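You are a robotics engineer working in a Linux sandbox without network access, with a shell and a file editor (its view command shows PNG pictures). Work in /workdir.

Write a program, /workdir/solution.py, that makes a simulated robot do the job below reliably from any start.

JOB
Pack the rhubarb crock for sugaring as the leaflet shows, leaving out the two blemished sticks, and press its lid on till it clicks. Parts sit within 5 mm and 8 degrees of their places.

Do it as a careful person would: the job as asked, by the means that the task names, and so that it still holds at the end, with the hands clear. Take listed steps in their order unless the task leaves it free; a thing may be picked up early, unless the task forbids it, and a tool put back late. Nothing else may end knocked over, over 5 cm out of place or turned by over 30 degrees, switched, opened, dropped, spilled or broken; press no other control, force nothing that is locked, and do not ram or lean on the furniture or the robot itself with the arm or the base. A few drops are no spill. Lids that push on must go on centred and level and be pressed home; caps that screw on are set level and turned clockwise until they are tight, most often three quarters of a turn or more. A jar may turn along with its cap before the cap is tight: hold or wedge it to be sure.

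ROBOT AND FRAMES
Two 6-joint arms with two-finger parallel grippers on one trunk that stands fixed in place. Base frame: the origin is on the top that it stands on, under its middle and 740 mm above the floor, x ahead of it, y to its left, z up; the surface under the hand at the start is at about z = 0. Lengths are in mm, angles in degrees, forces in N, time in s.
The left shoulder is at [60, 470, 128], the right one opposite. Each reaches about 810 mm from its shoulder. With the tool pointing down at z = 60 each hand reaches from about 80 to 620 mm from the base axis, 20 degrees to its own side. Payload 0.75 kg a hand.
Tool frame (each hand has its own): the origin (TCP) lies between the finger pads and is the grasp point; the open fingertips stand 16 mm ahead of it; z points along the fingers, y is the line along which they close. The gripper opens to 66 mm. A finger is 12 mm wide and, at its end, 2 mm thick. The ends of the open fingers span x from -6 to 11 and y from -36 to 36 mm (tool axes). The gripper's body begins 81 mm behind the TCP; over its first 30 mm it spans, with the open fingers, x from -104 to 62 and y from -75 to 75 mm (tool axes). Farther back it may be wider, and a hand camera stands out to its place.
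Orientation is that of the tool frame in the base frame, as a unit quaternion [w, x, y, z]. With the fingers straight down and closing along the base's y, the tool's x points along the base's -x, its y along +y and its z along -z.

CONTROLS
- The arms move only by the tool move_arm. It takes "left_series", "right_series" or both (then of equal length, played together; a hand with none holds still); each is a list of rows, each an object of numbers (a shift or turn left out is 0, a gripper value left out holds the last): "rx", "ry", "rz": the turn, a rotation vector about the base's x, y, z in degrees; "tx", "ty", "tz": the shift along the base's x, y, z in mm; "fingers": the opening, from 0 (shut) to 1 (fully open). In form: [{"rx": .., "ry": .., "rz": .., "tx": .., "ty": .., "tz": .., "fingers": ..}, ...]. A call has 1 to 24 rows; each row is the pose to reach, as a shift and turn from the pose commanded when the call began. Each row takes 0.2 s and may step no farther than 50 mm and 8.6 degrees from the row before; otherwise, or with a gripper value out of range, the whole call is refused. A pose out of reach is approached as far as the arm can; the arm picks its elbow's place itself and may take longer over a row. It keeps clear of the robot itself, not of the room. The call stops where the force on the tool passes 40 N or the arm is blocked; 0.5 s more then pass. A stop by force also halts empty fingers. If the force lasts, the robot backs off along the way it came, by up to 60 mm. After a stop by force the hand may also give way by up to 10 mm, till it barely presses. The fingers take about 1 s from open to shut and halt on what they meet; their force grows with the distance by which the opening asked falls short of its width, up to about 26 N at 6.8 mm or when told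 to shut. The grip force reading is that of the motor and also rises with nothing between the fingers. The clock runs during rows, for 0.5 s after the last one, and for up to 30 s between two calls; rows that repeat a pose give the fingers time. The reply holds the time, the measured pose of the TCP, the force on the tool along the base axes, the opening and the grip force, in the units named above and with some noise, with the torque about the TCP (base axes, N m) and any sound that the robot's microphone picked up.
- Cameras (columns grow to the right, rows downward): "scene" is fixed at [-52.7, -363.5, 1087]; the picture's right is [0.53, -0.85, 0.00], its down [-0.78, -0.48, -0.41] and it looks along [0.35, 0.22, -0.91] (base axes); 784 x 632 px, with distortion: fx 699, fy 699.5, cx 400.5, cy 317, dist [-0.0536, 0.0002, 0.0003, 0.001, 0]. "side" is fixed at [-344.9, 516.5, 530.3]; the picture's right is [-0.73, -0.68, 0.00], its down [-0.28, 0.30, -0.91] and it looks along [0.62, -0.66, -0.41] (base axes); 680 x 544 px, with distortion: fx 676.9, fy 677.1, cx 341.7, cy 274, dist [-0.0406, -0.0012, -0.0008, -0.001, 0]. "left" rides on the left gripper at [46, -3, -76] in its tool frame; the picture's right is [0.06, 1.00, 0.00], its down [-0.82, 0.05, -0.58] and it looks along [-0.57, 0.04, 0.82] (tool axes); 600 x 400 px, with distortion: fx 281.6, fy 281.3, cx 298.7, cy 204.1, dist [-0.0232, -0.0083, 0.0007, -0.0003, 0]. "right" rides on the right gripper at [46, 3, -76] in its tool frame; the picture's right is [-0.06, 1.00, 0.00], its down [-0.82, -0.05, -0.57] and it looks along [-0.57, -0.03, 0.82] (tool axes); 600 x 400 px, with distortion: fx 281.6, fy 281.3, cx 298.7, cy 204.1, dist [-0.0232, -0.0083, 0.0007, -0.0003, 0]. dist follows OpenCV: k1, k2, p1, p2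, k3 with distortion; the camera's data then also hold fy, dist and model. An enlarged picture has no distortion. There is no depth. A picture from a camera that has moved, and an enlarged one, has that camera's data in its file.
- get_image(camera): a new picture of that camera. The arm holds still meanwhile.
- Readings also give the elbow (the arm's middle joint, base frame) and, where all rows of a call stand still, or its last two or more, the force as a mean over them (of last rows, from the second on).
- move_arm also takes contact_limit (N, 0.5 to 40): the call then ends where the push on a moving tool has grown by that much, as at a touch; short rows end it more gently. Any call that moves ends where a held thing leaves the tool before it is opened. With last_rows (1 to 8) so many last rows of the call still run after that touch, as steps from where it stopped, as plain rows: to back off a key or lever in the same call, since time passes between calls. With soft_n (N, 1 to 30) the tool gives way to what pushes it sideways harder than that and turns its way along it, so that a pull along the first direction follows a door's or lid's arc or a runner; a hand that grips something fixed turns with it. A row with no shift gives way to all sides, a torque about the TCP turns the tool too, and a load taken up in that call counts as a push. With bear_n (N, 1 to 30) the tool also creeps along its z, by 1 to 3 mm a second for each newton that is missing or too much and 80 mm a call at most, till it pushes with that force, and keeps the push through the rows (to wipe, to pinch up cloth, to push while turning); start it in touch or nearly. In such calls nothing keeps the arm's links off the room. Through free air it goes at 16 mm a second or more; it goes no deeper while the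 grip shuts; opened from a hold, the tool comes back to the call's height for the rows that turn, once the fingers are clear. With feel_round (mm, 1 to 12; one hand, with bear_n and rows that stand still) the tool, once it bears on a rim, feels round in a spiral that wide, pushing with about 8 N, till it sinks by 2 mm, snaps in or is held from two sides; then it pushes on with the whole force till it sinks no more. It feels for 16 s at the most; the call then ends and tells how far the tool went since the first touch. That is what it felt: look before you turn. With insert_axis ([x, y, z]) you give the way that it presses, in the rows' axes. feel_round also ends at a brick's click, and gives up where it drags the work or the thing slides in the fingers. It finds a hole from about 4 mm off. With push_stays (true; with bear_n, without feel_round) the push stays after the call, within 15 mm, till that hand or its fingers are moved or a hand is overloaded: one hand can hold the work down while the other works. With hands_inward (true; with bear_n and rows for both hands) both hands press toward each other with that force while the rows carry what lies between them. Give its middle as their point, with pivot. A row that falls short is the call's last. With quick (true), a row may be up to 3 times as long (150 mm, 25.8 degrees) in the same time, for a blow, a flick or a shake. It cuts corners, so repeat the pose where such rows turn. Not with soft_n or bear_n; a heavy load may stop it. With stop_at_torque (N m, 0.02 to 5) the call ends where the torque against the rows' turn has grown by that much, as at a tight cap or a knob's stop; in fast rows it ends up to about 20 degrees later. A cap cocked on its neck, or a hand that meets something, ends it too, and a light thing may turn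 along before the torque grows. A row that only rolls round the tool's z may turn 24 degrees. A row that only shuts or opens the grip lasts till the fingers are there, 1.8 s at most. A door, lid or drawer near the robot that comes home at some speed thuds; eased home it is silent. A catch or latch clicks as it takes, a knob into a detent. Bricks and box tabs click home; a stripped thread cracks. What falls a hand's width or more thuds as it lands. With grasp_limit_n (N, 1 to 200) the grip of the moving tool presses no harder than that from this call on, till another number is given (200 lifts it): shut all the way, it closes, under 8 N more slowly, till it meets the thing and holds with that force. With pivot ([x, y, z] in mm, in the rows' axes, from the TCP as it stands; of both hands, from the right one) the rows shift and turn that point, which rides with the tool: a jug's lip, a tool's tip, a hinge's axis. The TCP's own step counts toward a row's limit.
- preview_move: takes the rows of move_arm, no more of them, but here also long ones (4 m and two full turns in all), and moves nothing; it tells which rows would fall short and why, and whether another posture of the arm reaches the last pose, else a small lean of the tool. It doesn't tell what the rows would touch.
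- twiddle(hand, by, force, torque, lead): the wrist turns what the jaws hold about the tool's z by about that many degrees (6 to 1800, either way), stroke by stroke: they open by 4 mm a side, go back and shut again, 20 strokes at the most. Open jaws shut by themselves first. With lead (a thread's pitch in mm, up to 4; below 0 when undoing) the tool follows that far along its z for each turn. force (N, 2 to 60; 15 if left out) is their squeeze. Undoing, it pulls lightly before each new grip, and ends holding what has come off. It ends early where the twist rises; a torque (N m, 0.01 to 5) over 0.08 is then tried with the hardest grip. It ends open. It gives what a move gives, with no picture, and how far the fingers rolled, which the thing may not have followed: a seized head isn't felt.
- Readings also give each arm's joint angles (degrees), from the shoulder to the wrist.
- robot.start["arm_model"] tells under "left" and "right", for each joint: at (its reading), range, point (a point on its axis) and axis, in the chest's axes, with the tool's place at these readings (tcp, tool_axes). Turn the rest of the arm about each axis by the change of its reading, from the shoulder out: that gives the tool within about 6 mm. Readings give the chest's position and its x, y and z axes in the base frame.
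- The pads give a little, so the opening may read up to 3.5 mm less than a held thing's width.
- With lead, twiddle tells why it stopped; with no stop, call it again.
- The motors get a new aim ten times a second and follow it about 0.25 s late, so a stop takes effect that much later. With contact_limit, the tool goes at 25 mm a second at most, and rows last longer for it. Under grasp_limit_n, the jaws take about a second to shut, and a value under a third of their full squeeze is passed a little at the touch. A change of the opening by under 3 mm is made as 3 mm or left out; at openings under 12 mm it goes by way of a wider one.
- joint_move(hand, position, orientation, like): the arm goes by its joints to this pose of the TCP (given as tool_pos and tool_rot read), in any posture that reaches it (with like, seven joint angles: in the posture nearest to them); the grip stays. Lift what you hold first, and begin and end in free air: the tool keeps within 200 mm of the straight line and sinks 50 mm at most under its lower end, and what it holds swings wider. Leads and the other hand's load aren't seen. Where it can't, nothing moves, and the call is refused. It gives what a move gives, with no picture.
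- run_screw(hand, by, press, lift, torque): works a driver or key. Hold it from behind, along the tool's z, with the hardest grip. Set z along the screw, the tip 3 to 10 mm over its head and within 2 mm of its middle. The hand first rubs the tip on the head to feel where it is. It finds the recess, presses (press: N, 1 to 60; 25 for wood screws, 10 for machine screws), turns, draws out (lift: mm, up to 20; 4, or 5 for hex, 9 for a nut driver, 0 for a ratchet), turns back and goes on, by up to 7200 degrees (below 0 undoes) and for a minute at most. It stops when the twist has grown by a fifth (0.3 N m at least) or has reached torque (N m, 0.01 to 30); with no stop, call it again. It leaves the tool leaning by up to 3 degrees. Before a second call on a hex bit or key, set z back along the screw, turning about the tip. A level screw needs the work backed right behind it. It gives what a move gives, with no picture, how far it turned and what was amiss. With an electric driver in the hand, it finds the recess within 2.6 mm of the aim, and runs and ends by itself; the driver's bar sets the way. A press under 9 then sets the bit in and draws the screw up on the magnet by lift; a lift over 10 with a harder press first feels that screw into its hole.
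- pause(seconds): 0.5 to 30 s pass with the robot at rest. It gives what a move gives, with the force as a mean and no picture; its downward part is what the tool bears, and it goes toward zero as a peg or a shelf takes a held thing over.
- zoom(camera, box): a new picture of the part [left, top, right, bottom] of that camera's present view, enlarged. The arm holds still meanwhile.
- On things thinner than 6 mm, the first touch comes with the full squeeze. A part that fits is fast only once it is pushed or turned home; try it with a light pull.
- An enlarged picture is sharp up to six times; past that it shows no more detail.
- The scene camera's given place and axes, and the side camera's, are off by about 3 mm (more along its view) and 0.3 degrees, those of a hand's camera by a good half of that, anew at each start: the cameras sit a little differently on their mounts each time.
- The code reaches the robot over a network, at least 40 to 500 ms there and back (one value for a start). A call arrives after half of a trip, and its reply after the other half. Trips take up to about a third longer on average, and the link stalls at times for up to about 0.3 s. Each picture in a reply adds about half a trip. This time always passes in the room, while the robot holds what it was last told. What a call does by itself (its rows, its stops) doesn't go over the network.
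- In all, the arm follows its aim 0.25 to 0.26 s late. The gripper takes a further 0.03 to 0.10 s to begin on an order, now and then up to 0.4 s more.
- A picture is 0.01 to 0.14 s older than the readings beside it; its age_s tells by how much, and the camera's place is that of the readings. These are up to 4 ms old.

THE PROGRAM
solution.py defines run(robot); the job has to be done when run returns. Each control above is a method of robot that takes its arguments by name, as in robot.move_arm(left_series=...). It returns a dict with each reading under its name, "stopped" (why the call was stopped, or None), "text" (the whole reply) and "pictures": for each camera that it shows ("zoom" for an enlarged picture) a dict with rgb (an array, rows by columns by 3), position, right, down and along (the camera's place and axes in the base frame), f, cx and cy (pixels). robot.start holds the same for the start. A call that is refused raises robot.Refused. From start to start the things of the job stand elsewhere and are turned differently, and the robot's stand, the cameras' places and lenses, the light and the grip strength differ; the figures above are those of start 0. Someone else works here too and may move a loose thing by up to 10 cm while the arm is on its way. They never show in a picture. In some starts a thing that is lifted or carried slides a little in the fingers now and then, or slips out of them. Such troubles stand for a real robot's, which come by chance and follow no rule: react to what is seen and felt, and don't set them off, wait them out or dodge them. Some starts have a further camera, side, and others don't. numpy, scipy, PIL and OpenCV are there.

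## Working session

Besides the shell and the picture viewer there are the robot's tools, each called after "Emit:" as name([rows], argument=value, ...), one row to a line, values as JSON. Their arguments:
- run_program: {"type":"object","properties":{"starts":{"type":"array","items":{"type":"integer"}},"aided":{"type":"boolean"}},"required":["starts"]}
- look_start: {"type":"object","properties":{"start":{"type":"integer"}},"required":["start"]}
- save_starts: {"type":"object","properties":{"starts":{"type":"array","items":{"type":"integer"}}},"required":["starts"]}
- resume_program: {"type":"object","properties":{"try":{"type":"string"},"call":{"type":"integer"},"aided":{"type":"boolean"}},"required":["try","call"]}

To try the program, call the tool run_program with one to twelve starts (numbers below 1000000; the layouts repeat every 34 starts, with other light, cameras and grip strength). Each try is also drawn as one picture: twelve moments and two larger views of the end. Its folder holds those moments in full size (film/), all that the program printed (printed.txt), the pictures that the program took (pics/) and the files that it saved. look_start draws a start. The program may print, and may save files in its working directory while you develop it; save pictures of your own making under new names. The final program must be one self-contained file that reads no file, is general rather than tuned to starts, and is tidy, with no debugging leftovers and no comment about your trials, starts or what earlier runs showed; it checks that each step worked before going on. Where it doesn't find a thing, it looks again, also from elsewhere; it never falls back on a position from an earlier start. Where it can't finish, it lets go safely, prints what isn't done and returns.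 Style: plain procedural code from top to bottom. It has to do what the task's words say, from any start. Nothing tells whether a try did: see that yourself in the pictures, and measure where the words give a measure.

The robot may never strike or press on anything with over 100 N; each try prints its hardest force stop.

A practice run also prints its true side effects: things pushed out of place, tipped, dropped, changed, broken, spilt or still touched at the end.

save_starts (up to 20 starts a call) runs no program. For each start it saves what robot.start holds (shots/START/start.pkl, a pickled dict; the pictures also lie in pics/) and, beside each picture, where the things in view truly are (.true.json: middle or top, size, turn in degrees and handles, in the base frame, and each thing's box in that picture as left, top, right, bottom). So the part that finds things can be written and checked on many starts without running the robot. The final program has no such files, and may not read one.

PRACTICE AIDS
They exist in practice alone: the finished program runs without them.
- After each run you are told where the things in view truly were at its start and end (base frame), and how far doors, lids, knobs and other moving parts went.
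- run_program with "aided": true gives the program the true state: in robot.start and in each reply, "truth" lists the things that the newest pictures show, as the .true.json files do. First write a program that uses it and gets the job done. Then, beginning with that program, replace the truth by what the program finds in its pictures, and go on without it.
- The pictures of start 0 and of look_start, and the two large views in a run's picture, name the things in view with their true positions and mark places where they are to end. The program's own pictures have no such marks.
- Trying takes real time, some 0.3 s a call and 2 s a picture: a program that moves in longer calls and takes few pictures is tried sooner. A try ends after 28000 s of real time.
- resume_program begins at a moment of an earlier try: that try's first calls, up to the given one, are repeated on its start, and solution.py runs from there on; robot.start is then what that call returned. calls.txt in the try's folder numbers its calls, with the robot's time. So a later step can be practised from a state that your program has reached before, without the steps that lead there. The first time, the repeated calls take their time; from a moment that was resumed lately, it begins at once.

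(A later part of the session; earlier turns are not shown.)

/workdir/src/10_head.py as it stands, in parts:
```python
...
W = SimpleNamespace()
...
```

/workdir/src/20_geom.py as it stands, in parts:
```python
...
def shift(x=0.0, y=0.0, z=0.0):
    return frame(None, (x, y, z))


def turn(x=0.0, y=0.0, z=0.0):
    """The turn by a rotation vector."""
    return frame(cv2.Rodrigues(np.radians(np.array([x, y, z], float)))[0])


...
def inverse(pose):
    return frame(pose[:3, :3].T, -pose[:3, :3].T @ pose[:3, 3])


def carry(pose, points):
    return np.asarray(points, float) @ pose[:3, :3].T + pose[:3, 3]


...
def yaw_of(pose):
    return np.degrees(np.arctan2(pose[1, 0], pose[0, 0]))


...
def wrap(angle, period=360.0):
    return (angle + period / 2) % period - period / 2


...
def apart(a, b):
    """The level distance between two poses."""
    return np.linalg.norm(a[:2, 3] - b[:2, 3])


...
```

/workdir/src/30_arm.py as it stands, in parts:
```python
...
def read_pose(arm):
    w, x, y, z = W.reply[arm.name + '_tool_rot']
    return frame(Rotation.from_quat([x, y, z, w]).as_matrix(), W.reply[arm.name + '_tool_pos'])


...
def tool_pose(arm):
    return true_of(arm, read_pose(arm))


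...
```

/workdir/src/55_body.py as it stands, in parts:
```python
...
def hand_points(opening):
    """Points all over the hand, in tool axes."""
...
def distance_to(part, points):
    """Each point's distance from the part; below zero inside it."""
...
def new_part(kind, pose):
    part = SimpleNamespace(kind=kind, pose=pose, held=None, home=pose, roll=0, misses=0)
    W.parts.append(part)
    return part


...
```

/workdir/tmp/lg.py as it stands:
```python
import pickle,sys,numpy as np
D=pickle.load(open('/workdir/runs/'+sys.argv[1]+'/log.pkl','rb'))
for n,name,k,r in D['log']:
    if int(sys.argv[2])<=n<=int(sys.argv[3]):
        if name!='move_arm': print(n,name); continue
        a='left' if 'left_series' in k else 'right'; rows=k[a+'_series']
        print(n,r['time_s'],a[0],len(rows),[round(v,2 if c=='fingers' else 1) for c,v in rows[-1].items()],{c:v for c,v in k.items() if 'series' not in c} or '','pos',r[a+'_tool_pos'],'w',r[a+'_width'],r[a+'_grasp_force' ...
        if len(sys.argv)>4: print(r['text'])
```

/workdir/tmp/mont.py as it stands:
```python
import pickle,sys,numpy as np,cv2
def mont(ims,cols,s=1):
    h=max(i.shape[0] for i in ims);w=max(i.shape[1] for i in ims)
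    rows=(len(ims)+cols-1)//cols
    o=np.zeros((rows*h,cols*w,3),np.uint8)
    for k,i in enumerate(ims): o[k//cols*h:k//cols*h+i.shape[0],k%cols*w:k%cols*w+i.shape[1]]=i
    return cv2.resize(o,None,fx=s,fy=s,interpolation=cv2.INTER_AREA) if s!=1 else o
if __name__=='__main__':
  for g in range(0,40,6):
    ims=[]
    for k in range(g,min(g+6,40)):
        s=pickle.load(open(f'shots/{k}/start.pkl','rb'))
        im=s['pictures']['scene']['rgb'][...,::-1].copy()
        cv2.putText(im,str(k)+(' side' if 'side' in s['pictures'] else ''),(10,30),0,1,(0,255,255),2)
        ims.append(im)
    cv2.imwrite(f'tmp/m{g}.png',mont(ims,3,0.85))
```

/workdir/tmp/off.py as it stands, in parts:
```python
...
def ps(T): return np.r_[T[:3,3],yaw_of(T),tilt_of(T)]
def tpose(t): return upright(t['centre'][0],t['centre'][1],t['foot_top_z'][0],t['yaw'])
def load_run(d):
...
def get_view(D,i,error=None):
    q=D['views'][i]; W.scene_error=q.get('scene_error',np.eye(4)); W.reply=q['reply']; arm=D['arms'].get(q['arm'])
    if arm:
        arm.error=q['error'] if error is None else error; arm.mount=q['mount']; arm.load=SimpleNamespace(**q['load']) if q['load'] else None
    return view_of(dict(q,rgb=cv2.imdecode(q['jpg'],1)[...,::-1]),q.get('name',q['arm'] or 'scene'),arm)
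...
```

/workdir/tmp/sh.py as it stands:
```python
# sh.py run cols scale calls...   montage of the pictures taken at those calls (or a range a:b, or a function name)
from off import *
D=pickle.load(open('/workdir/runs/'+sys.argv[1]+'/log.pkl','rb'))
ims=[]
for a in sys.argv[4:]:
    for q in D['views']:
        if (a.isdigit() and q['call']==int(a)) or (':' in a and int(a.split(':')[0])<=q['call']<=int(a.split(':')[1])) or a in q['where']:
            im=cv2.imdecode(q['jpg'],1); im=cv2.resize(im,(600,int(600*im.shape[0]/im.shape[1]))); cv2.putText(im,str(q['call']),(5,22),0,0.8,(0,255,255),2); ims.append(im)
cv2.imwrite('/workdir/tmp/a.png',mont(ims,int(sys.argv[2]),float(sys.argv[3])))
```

```bash
cd /workdir/tmp && cat > chk.py <<'EOF'
# chk.py prefix : end state from the aided logs
from off import *
for d in sorted(glob.glob('/workdir/runs/'+sys.argv[1]+'*')):
    D=pickle.load(open(d+'/log.pkl','rb')); txt=open(d+'/dev.txt').read()
    T=None
    for n,name,k,r in D['log']:
        t=r.get('truth') or []
        if any(x['name']=='glass crock' for x in t) and sum(x['name'].startswith('sound') for x in t)>=(0 if T is None else 8): T=t
    if T is None: print(d[-8:],'no truth',open(d+'/printed.txt').read()[-150:].strip(),'| troubles',txt.count('TROUBLE'),'push',txt.count('PUSH'),'stops',sum(1 for l in D['log'] if l[3].get('stopped'))); continue
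    C=tpose([t for t in T if t['name']=='glass crock'][0]); c0=tpose([t for t in D['start']['truth'] if t['name']=='glass crock'][0]); out=[]; ok=True
    for t in T:
        p=carry(inverse(C),t['centre']); a=wrap(t['yaw']-yaw_of(C),90)
        if t['name'].startswith('sound'):
            if abs(wrap(t['yaw']-yaw_of(C),180))>45: p=p[[1,0,2]]
            e=np.linalg.norm([p[0],min(abs(abs(p[1])-y) for y in (17.2,39.7)),min(abs(p[2]-z) for z in (20,38))])
        elif t['name'] in('drain grid','crock weight','crock lid'): e=np.linalg.norm(p-(0,0,{'drain grid':40,'crock weight':58,'crock lid':77}[t['name']]))
        else: continue
        out.append((t['name'].split()[-1][:2],e,max(abs(a),t['tilt']))); ok&=e<=5 and out[-1][2]<=8
    print(d[-8:],'OK ' if ok and len(out)==11 else 'BAD',' '.join('%s%.1f/%.0f'%(o[0] if o[0]!='st' else '',*o[1:]) for o in out),'drift %.0f'%apart(C,c0),'| troubles',txt.count('TROUBLE'),'push',txt.count('PUSH'),'stops',sum(1 for l in D['log'] if l[3].get('stopped')),'calls',len(D['log']))
EOF
python3 chk.py 013; cd ..; grep -h "TROUBLE\|PUSH\|NO FREE" runs/013*/dev.txt; cd tmp;  python3 - <<'EOF'
import pickle,glob,numpy as np,os
for d in sorted(glob.glob('/workdir/runs/013*')):
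    D=pickle.load(open(d+'/log.pkl','rb')); L=D['log']
    for j,(n,name,k,r) in enumerate(L):
        if r.get('stopped') :
            a='left' if 'left_series' in k else 'right'
            print(d[-12:],n,r['time_s'],a,r['stopped'][:70],r[a+'_tool_pos'],r[a+'_width'],r.get('heard'))
    S=np.array(D['settles'],float); print({w:(len(S[S[:,0]==w]),S[S[:,0]==w][:,2].mean().round(1),S[S[:,0]==w][:,3].mean().round(2)) for w in np.unique(S[:,0]).tolist()})
EOF
sed -n 25,62p ../runs/013_start170/dev.txt | cut -c1-190
```

```text
start170 OK  gr1.0/0 2.2/0 1.0/1 1.9/0 0.1/2 2.3/1 2.7/0 1.0/1 1.9/0 we1.0/0 li0.0/0 drift 1 | troubles 0 push 0 stops 0 calls 449
start183 OK  gr1.0/0 1.5/0 2.8/0 2.6/2 1.9/2 2.3/1 1.5/0 1.3/2 2.6/0 we1.0/0 li0.0/0 drift 1 | troubles 0 push 0 stops 0 calls 481
start189 OK  gr2.2/0 1.4/1 0.6/2 0.9/0 2.3/1 2.8/0 1.5/0 1.6/0 2.4/0 we2.0/0 li0.0/0 drift 0 | troubles 1 push 0 stops 1 calls 510
start193 OK  gr1.4/0 2.4/0 1.7/0 1.0/0 0.7/1 2.4/0 0.8/2 1.3/0 0.6/0 we1.0/0 li0.0/0 drift 0 | troubles 1 push 0 stops 1 calls 510
274 TROUBLE the fingers missed the stick
316 TROUBLE the fingers missed the stick
{0.9: (3, np.float64(1.0), np.float64(1.0)), 1.0: (17, np.float64(1.8), np.float64(0.82)), 1.1: (23, np.float64(0.9), np.float64(0.96)), 1.2: (8, np.float64(0.8), np.float64(1.0)), 1.5: (38, np.float64(0.7), np.float64(0.92))}
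{0.9: (3, np.float64(0.7), np.float64(1.0)), 1.0: (19, np.float64(1.8), np.float64(0.79)), 1.1: (24, np.float64(1.0), np.float64(0.96)), 1.2: (9, np.float64(1.2), np.float64(1.0)), 1.5: (41, np.float64(0.6), np.float64(0.95))}
013_start189 290 437.9 left stopped in row 1 (left hand): the force on the tool passed its limit a [376.7, 223.6, 19.9] 38.0 None
{0.9: (3, np.float64(1.0), np.float64(1.0)), 1.0: (18, np.float64(1.6), np.float64(0.89)), 1.1: (25, np.float64(1.1), np.float64(0.84)), 1.2: (8, np.float64(0.9), np.float64(1.0)), 1.5: (42, np.float64(0.6), np.float64(0.93))}
013_start193 316 508.5 left stopped in row 1 (left hand): the force on the tool passed its limit a [209.4, 289.0, 16.8] 30.4 None
{0.9: (3, np.float64(4.0), np.float64(1.0)), 1.0: (19, np.float64(1.9), np.float64(0.84)), 1.1: (25, np.float64(1.0), np.float64(0.92)), 1.2: (9, np.float64(1.1), np.float64(0.89)), 1.5: (43, np.float64(0.6), np.float64(0.98))}
37 top 0.0 [0. 0.]
37 TRUE top [-1.8  1.7  0.7] gr(0 1 40 y0 t0)
37 in place grid 0.99 [ 0.3  0.6  0.1 -0.1 -0.2 -0.1]
37 STEP calibrating at the crock ()
39 sight right grid 0.99 [ 0.3  0.7  0.4 -0.1 -0.2 -0.1]
41 sight right grid 0.83 [-0.1 -0.1 -0.2  0.1 -0.1 -0. ]
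41 sighted 2 0.04 [ 0.4 -0.   0.   0.   0.   0. ] [ 0.28 -0.    0.18 -1.6  -0.25 -3.85 -0.01 -0.02  0.26 -0.04  0.44 -0.57  0.17  0.22  0.49 -0.07  0.27  0.39 -1.13  0.17  0.25 -0.26 -0.01  
41 STEP layer 1 (0, -20.5, 25)
41 stick right crock [ 158.1 -178.4    9.    60.1    0. ] 0.06
43 crock 0.9 [ 0.4 -0.3 -0.4  0.1]
43 top 0.0 [0. 0.]
43 TRUE top [-2.2  2.   0.7] gr(0 1 40 y0 t0)
45 refit stick 0.73 [ 1.3 -1.2  0.6 -0.7  0.4 -0.2] 1.87
49 refit stick 0.74 [-0.2 -0.1  0.9 -0.7  0.4  0. ] 1.87
54 grip [ 0.  -0.4 -0.   0.2 -0.4  0.2]
57 load stick 0.91 [-0.1 -0.5 -0.5  0.  -0.9  0.7] 0 19.1
57 held [31.3 -0.5  5.   0.7  1.2] 0
60 crock 0.8 [-2.7  0.6  5.1 -0.2]
61 hover 0.6 31.35 31.28
61 TRUE hover [-2.2  2.   0.7] gr(0 1 40 y0 t0) st(0 -21 94 y0 t2)
67 descend None [ 0.8  0.1  1.3 -0.2 -0.1  0.1] [0.8, 0.5, 3.4] 19.1
69 release [-0.2 -0.6 -0.4 -0.   0.1 -0.5] 19.1
73 crock 0.86 [-0.4 -0.   0.3  0.3]
73 top 0.35 [0. 0.]
73 TRUE top [-1.8  2.   0.4] gr(0 1 40 y0 t0) st(0 -20 20 y1 t0)
73 covered -20.5 1.0 0.11079945
73 STEP layer 1 (0, 20.5, 25)
73 stick right crock [242.9  21.8  17.   99.5   0. ] 0.16
75 crock 0.89 [ 0.2 -0.  -0.3 -0.3]
75 top 0.36 [0. 0.]
75 TRUE top [-2.   2.1  0.7] gr(0 1 40 y0 t0) st(0 -20 20 y1 t0)
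77 refit stick 0.77 [ 2.6  0.7 -1.8 -1.5 -0.2 -0.4] 1.17
79 refit stick 0.74 [-0.4 -0.3  1.4  0.5  0.1 -0.1] 1.4
83 grip [ 0.7 -0.  -0.5  0.1 -0.   0.1]
86 load stick 0.91 [-0.6 -0.5  0.   0.  -1.   0.4] 0 19.1
86 held [31.2 -0.5  5.3  0.4  1.1] 0
89 crock 0.91 [-1.7 -0.3  0.3  0.3]
90 hover 0.68 31.19 31.93
```

```bash
cd /workdir; awk '$1>=255 && $1<=296' runs/013_start189/dev.txt | cut -c1-200; echo; awk '$1>=296 && $1<=335' runs/013_start193/dev.txt | cut -c1-200; cd tmp; python3 lg.py 013_start189 268 274 | cut -c1-200;  python3 lg.py 013_start189 286 293 | cut -c1-200; python3 lg.py 013_start193 310 317 | cut -c1-200
```

```text
257 refit stick 0.87 [-2.2 -9.6  1.9 -0.7  0.1 -0. ] 2.01
257 stick right None [ 65.4 -10.9  10.9  85.1   0.7] 7.26
262 refit stick 0.83 [-1.9  8.8 -1.8  0.6 -0.   0.6] 1.52
266 refit stick 0.74 [ 0.2  3.3 -2.9  1.5 -0.1 -0. ] 1.8
273 grip [  0.7  10.3 -14.9   0.2   0.    0.2]
274 TROUBLE the fingers missed the stick
280 survey []
280 stick left None [386.1 238.    9.  171.    0. ] 0.34
283 refit stick 0.64 [-1.8 -5.3 -2.5 -0.3 -1.9 -0.3] 0.99
285 refit stick 0.64 [-0.1  0.4 -1.5 -0.4 -2.3  0.1] 1.19
290 grip [ 0.7  1.3 -6.5  0.4  0.3  0.7]
293 load stick 0.87 [-0.2  0.7  4.8 -0.   4.1  0. ] 0 18.8
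293 held [15.9  0.7  3.6  0.   4.4] 0

298 pushed [-0.   0.2 -0.4 -0.3 -0.1 -0.3]
302 crock 0.97 [ 0.  -0.   0.1 -0. ]
302 top 0.99 [-0.9  0.4]
302 TRUE top [ 3.5  1.3 -0. ] gr(-1 -0 40 y0 t0) st(-43 1 38 y0 t0) st(-1 41 20 y0 t0) st(-1 -41 20 y0 t0) st(-0 -18 20 y1 t0) st(39 0 38 y0 t0) st(-1 17 20 y0 t0)
302 covered 40 1.0 0.15335202
302 covered 26 0.84 3.3410573
302 covered -40 1.0 0.1658738
302 covered -26 0.84 3.325622
302 STEP layer 2 (1, -18.2, 46.5)
302 stick left None [222.2 286.3   9.   12.1   0. ] 0.52
305 refit stick 0.72 [ 1.6  1.3  0.1  0.3 -1.4  0.1] 1.65
308 refit stick 0.75 [ 0.1 -0.3 -1.7  0.2 -0.9 -0.1] 1.68
315 grip [ 0.7 -1.   0.7 -0.1  0.   0.2]
316 TROUBLE the fingers missed the stick
321 survey []
321 stick left None [454.5 222.2   9.   88.1   0. ] 0.51
324 refit stick 0.8 [-1.8 -1.5  1.3  0.1 -0.   0.1] -0.89
326 refit stick 0.79 [-0.3  0.5  1.7  2.3 -0.1 -0.2] -0.78
330 grip [-0.1  0.3  0.5 -0.1  0.3  0.1]
333 load stick 0.89 [ 0.4  0.9 -0.8 -0.  -2.2 -0.3] 180 19.7
333 held [16.4  0.9  4.8 -0.3  2.5] 180
268 402.5 r 1 [-0.8, 1.0, 0.7, 0.4, 0.3, -0.1]  pos [57.2, -58.5, 27.1] w 37.8 0.0 F [-0.4, -6.4, 1.4]  
269 403.3 r 4 [2.1, 10.2, -15.2, 0.1, 0.2, -0.2]  pos [57.1, -58.3, 27.2] w 37.8 0.1 F [0.2, -5.8, 0.9]  
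270 404.1 r 1 [-0.2, 3.8, -12.6, -0.6, -0.0, 0.0]  pos [57.1, -58.2, 27.3] w 37.8 0.1 F [-0.4, -5.4, 0.2]  
271 404.9 r 1 [-0.3, 4.0, -12.4, -0.5, -0.0, 0.0]  pos [57.1, -58.0, 27.4] w 37.8 0.1 F [-0.3, -5.5, 0.6]  
272 405.7 r 1 [-0.3, 3.9, -12.4, -0.5, -0.0, 0.0]  pos [57.1, -57.8, 27.5] w 37.8 0.2 F [1.4, -4.3, 0.7]  
273 406.5 r 1 [-0.3, 3.8, -12.4, -0.5, 0.0, 0.0]  pos [57.1, -57.7, 27.6] w 37.8 0.2 F [0.1, -3.3, 0.5]  
274 407.3 r 1 [-1.0, -8.1, 5.7, -0.5, -0.2, 0.1, 0.0]  pos [55.8, -61.8, 30.1] w 0.0 25.3 F [0.3, 7.3, -5.3]  
286 434.0 l 2 [-0.8, 0.7, -14.5, -0.2, -2.3, 0.4, 0.58]  pos [375.5, 224.9, 30.7] w 38.0 0.1 F [3.0, -1.1, 3.2]  
287 435.2 l 3 [3.2, 2.0, -17.6, 0.1, -0.1, 0.6]  pos [376.6, 224.0, 19.4] w 37.4 0.0 F [-3.1, 3.0, 19.3]  
288 435.9 l 1 [-0.1, 0.5, -3.4, 0.2, 0.3, 0.1]  pos [376.6, 223.9, 19.2] w 37.3 0.0 F [-7.1, 4.2, 23.6]  
289 436.8 l 1 [0.8, 0.4, -2.7, 0.0, 0.0, 0.1]  pos [376.6, 223.9, 19.1] w 37.2 0.0 F [-8.3, 6.0, 32.8]  
290 437.9 l 1 [0.4, 0.5, -2.9, 0.1, 0.1, 0.1]  pos [376.7, 223.6, 19.9] w 38.0 0.0 F [1.1, -1.7, 4.0] stopped in row 1 (left hand): the force on the tool passed its limit at 45 N (the readings are fro
291 439.0 l 1 [0.0, 0.0, 0.0, 0.0, 0.0, 0.0, 0.0]  pos [376.5, 224.5, 19.9] w 18.8 32.5 F [-2.6, 2.3, 0.4]  
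292 440.8 l 6 [-5.9, -1.7, 92.3, -0.9, -0.3, -1.2]  pos [370.0, 223.6, 101.4] w 18.8 32.0 F [0.5, 0.2, -5.8]  
293 zoom
310 502.0 l 1 [2.6, -5.5, 5.5, -0.5, 0.1, 0.4]  pos [208.9, 283.4, 34.0] w 38.0 0.0 F [-2.7, 5.0, -1.2]  
311 503.4 l 3 [-0.4, 6.1, -21.7, 0.5, -0.4, 0.2]  pos [209.7, 285.2, 16.6] w 36.8 0.0 F [-0.6, 0.4, 15.0]  
312 504.4 l 1 [0.7, -0.9, 0.0, -0.3, -0.2, -0.0]  pos [209.7, 285.1, 16.6] w 36.8 0.0 F [-3.6, 2.5, 16.3]  
313 505.5 l 1 [0.6, -0.7, 0.0, -0.2, -0.2, -0.0]  pos [209.7, 285.1, 16.6] w 36.5 0.1 F [-4.8, 4.3, 18.0]  
314 506.4 l 1 [0.4, -0.5, 0.0, -0.1, -0.1, -0.0]  pos [209.7, 285.0, 16.6] w 36.5 0.0 F [-3.3, 5.4, 22.6]  
315 507.4 l 1 [0.4, -0.5, 0.0, -0.1, -0.1, -0.0]  pos [209.7, 285.0, 16.5] w 36.5 0.1 F [-6.6, 8.2, 24.3]  
316 508.5 l 1 [0.6, -2.2, 4.2, -0.5, -0.5, -0.3, 0.0]  pos [209.4, 289.0, 16.8] w 30.4 0.0 F [-2.7, 6.0, 12.4] stopped in row 1 (left hand): the force on the tool passed its limit at 40 N (the reading
317 509.5 l 1 [-0.3, 4.0, 0.2, 0.9, 0.3, -0.5, 0.55]  pos [209.0, 290.9, 17.1] w 34.8 0.1 F [-2.4, 3.6, 7.3]  
```

```bash
cd /workdir/tmp; python3 sh.py 013_start189 3 1 262 266 283 285 293; python3 - <<'EOF'
from off import *
D=load_run('/workdir/runs/013_start189')
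for n,name,k,r in D['log']:
    if n in(269,): print(r['text'][:700])
    if n in (283,285,293):
        v=get_view(D,D['idx'][n]); print(n,ps(v.tool),[(t['centre'],t['yaw'],t['tilt']) for t in r['truth'] if np.hypot(*(t['centre'][:2]-v.tool[:2,3]))<70]); print(v.arm.error)
EOF
grep -n "sight" ../runs/013_start189/dev.txt | cut -c1-200 | tail -6
```

```text
time_s: 403.3
left_tool_pos: [319.4, 553.9, 299.8]
left_tool_rot: [0.044, -0.188, 0.981, -0.032]
left_force: [1.6, 0.7, -1.5]
left_ft_torque: [0.0, -0.11, -0.06]
left_width: 66.0
left_grasp_force: 0.1
left_joint angles: [-21.2, -17.8, 0.0, 95.0, 4.6, 98.5, 1.3]
left_elbow: [27.0, 457.0, 432.1]
right_tool_pos: [57.1, -58.3, 27.2]
right_tool_rot: [-0.224, 0.689, -0.665, -0.18]
right_force: [0.2, -5.8, 0.9]
right_ft_torque: [-0.09, -0.07, 0.02]
right_width: 37.8
right_grasp_force: 0.1
right_joint angles: [92.5, 8.1, 0.0, 129.8, -25.3, 9.9, 24.1]
right_elbow: [56.0, -369.1, 416.9]
right hand out of reach, approached as far as the arm can: row 1 (row 1: the arm would meet the robot's body; short 
283 [358.32 241.93  89.64 170.91   0.13] [([393.0, 228.0, 9.0], 171.0, 0), ([320.0, 300.0, 10.0], -90.0, 0)]
[-0.95  0.03  0.04  4.73  3.78  1.54  0.02 -0.    0.1  -0.31 -0.86  2.36  0.04 -0.08  0.    0.81  0.04 -0.78 -1.6   0.03 -0.5  -0.37  0.06 -0.04  0.01]
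285 [369.63 236.26  47.7  170.56   2.02] [([393.0, 228.0, 9.0], 171.0, 0)]
[-0.95  0.03  0.04  4.73  3.78  1.54  0.02 -0.    0.1  -0.31 -0.86  2.36  0.04 -0.08  0.    0.81  0.04 -0.78 -1.6   0.03 -0.5  -0.37  0.06 -0.04  0.01]
293 [364.15 236.25 103.43 170.07   4.27] [([388.0, 229.0, 91.0], 170.0, 1)]
[-0.95  0.03  0.04  4.73  3.78  1.54  0.02 -0.    0.1  -0.31 -0.86  2.36  0.04 -0.08  0.    0.81  0.04 -0.78 -1.6   0.03 -0.5  -0.37  0.06 -0.04  0.01]
31:46 sighted 2 0.04 [-0.1  0.5  0.   0.   0.  -0. ] [-0.65 -0.36 -0.06  5.14  0.79  0.95  0.   -0.04  0.03  0.54 -0.36  2.15  0.36  0.28 -0.5   0.37 -0.49  0.93  1.2  -0.31  0.59  0.28 -0.11  0.03 -0
105:150 sight left board 0.92 [ -3.6 -38.4   3.3  -5.9   1.7   1.7]
106:152 sight left board 0.93 [-0.6  0.7 -0.4 -0.5  0.2 -0.1]
107:154 sight left board 0.94 [ 0.8 -1.2  0.4 -0.2 -0.4 -0.1]
108:156 sight left board 0.91 [ 0.4 -0.3  0.3 -0.1  0.1 -0. ]
109:156 sighted 4 0.1 [0.1 0.3 0.  0.  0.  0.2] [-0.95  0.03  0.04  4.73  3.78  1.54  0.02 -0.    0.1  -0.31 -0.86  2.36  0.04 -0.08  0.    0.81  0.04 -0.78 -1.6   0.03 -0.5  -0.37  0.06 -0.04  0.01]
```

View /workdir/tmp/a.png

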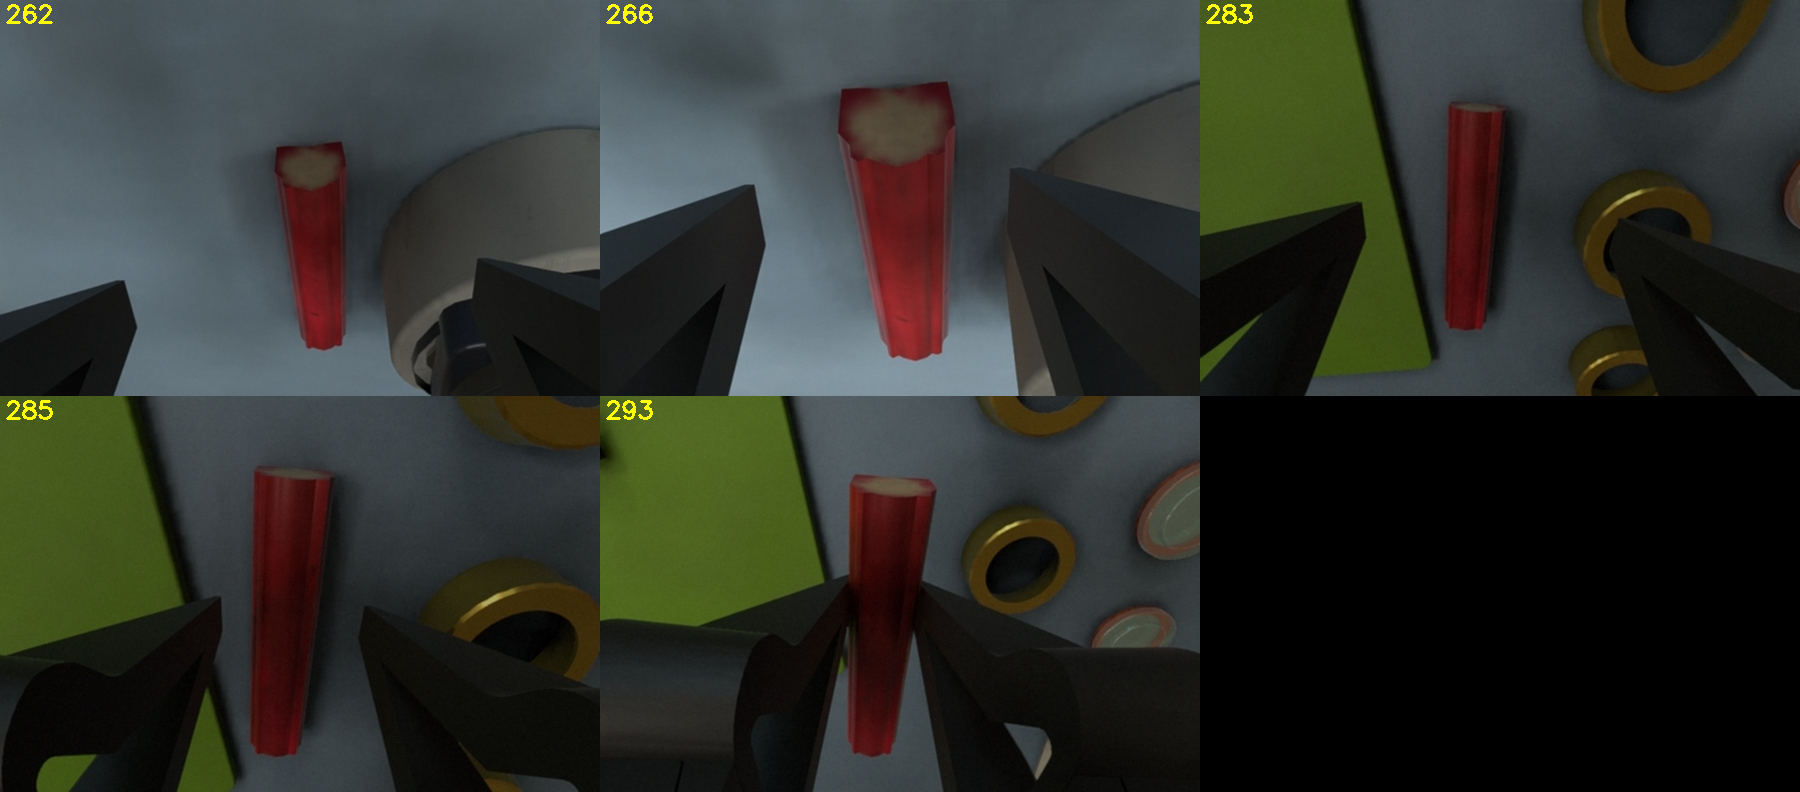

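```bash
cd /workdir/tmp; python3 - <<'EOF'
from off import *
for run,calls,vc in (('189',(286,287,288,289),285),('193',(310,311,313,315),308)):
    D=load_run('/workdir/runs/013_start'+run); v=get_view(D,D['idx'][vc]); arm=v.arm
    for n,name,k,r in D['log']:
        if n in calls:
            W.reply=r; print(n,r['left_force'],r['left_ft_torque'],r['left_joint angles'],ps(tool_pose(arm)))
D=load_run('/workdir/runs/013_start189'); v=get_view(D,D['idx'][266]); arm=v.arm; W.parts=[]
new_part('mast foot', np.eye(4)); new_part('mast', shift(z=90) @ turn(y=-15))
for n,name,k,r in D['log']:
    if n in (267,268,269,273):
        W.reply=r; P=carry(read_pose(arm),hand_points(38)); print(n,[distance_to(p,P).min() for p in W.parts],[distance_to(p,carry(tool_pose(arm),hand_points(38))).min() for p in W.parts])
        if n==269: print(r['text'][640:1100])
EOF
grep -A8 "stick left" ../runs/013*/dev.txt | grep "grip\|held" | cut -c14-120 | head -50; awk '$1>=296' ../runs/013_start189/dev.txt | grep -A6 "stick right None" | cut -c1-150
```

```text
286 [3.0, -1.1, 3.2] [0.04, 0.15, 0.02] [37.0, 14.0, 0.0, 111.9, 2.3, 46.5, 31.5] [368.35 235.87  32.   170.64   4.18]
287 [-3.1, 3.0, 19.3] [-0.06, 0.63, -0.17] [37.2, 15.4, 0.0, 112.5, 1.9, 44.2, 31.7] [369.27 234.67  20.66 170.28   4.59]
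288 [-7.1, 4.2, 23.6] [-0.02, 0.61, -0.34] [37.2, 15.4, 0.0, 112.6, 2.0, 44.1, 31.4] [369.22 234.53  20.41 170.04   4.69]
289 [-8.3, 6.0, 32.8] [0.21, 0.85, -0.3] [37.2, 15.3, 0.0, 112.7, 2.0, 43.9, 31.4] [369.21 234.53  20.31 170.04   4.69]
310 [-2.7, 5.0, -1.2] [-0.18, -0.12, 0.02] [51.4, -8.9, 0.0, 140.7, 0.0, 47.5, 63.5] [ 209.01  284.17   34.2  -167.91    2.02]
311 [-0.6, 0.4, 15.0] [-0.15, 0.28, -0.03] [51.3, -6.4, 0.0, 142.6, -0.4, 42.6, 63.7] [ 209.4   285.64   16.74 -167.95    2.28]
313 [-4.8, 4.3, 18.0] [-0.12, 0.21, -0.17] [51.3, -6.4, 0.0, 142.6, -0.5, 42.5, 63.8] [ 209.39  285.52   16.74 -168.06    2.37]
315 [-6.6, 8.2, 24.3] [0.15, 0.43, -0.02] [51.3, -6.4, 0.0, 142.7, -0.5, 42.4, 63.8] [ 209.39  285.4    16.64 -168.06    2.48]
267 [np.float64(8.603908092400872), np.float64(18.226718863123395)] [np.float64(7.159019576192975), np.float64(28.06661111631854)]
268 [np.float64(7.786808771134922), np.float64(17.232424651466552)] [np.float64(6.408681026400892), np.float64(27.25154767228618)]
269 [np.float64(7.574261200245523), np.float64(17.439796052110488)] [np.float64(6.216969011408857), np.float64(27.005925772006456)]
n: row 1 (row 1: the arm would meet the robot's body; short by 6.0 mm and 0.0 degrees)
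right joints allow a turn about the tool's z of: [0.0, -90.0]
chest position: [-0.1, 0.1, 127.8]
chest axes: [[1.0, 0.0, 0.0], [0.0, 1.0, 0.0], [0.0, 0.0, 1.0]]
273 [np.float64(7.02441319465251), np.float64(17.28988359088288)] [np.float64(5.704520384879096), np.float64(26.516909419783744)]
tart170/dev.txt-192 grip [ 0.4 -0.  -1.4  0.1  0.2 -0.1]
tart170/dev.txt-195 held [15.7 -0.1  4.9  0.8  0.3] 0
tart170/dev.txt-242 grip [-0.7 -0.2 -0.9 -0.1  0.  -0.1]
tart170/dev.txt-245 held [15.6 -0.2  4.8  0.2  0. ] 0
tart170/dev.txt-310 grip [-0.3 -0.3  0.9  0.2 -0.  -0. ]
tart170/dev.txt-313 held [16.1  0.1  8.5 -0.5  2.4] 0
tart170/dev.txt-359 grip [-0.7  0.   0.7 -0.1  0.1  0.3]
tart170/dev.txt-362 held [15.2  0.5  9.1  0.2  2.9] 0
tart183/dev.txt-200 grip [ 0.5  0.1 -0.3 -0.2  0.1 -0.1]
tart183/dev.txt-203 held [16.5  0.2  6.8  0.6  0.8] 0
tart183/dev.txt-245 grip [ 0.3 -0.1  0.6 -0.2  0.   0.1]
tart183/dev.txt-248 held [15.5 -0.3 10.3 -0.2  2.1] 0
tart183/dev.txt-312 grip [-0.1  0.   0.9 -0.1 -0.1 -0.3]
tart183/dev.txt-315 held [16.1 -0.9  6.3 -0.1  1. ] 180
tart183/dev.txt-391 grip [-0.6 -0.4  0.3 -0.4 -0.3  0.4]
tart183/dev.txt-394 held [15.1 -0.   9.4  0.5  0.9] 0
tart189/dev.txt-163 grip [-0.7  0.2 -0.5 -0.  -0.2 -0.1]
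tart189/dev.txt-166 held [16.3  1.   6.4  0.   1. ] 0
tart189/dev.txt-213 grip [-0.2 -0.   1.5 -0.1  0.3  0.2]
tart189/dev.txt-216 held [17.1  0.2  5.5 -1.3  7.9] 0
tart189/dev.txt-273 grip [  0.7  10.3 -14.9   0.2   0.    0.2]
tart189/dev.txt-290 grip [ 0.7  1.3 -6.5  0.4  0.3  0.7]
tart189/dev.txt-293 held [15.9  0.7  3.6  0.   4.4] 0
tart189/dev.txt-357 grip [ 0.   0.8  0.2 -0.1  0.   0.3]
tart189/dev.txt-360 held [15.3  1.4  5.8  0.4  0.8] 0
tart189/dev.txt-427 grip [ 0.1  1.2 -5.3  0.1 -0.1  0. ]
tart189/dev.txt-430 held [ 38.2  -0.3 -20.   -0.8  23.9] 0
tart193/dev.txt-195 grip [-0.7 -0.3  1.   0.  -0.1 -0.1]
tart193/dev.txt-198 held [15.  -1.1  9.1 -2.6  1.6] 0
tart193/dev.txt-241 grip [ 0.4  0.9  0.4  0.3 -0.2 -0.1]
tart193/dev.txt-244 held [14.5  0.   7.3  0.5  1.3] 0
tart193/dev.txt-315 grip [ 0.7 -1.   0.7 -0.1  0.   0.2]
tart193/dev.txt-330 grip [-0.1  0.3  0.5 -0.1  0.3  0.1]
tart193/dev.txt-333 held [16.4  0.9  4.8 -0.3  2.5] 180
tart193/dev.txt-418 grip [-0.4  0.8  0.7  0.4  0.2  0. ]
tart193/dev.txt-421 held [32.4 -0.1  5.8 -1.8  0.8] 0
403 stick right None [ 65.5 -10.7  11.4  85.    0.5] 9.27
408 refit stick 0.82 [-2.2 10.  -5.   1.4 -0.1  0.4] 1.65
408 stick left None [63.3 -0.6  6.4 85.3  0.9] 13.6
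413 refit stick 0.83 [  2.1 -10.2   4.5  -1.5   0.1  -0.4] 1.82
413 stick right None [ 65.5 -10.8  10.9  84.9   0.6] 9.71
418 refit stick 0.8 [-1.6  8.7 -2.7  0.7 -0.1  0.6] 1.64
421 refit stick 0.74 [-0.   0.9 -1.1  0.6 -0.   0. ] 1.77
427 grip [ 0.1  1.2 -5.3  0.1 -0.1  0. ]
430 load stick 0.87 [-0.3 -0.3  0.2 -0.3  0.  -0.7] 0 18.6
430 held [ 38.2  -0.3 -20.   -0.8  23.9] 0
435 stick right crock [260. -15.  17.  60.   0.] 0.03
```

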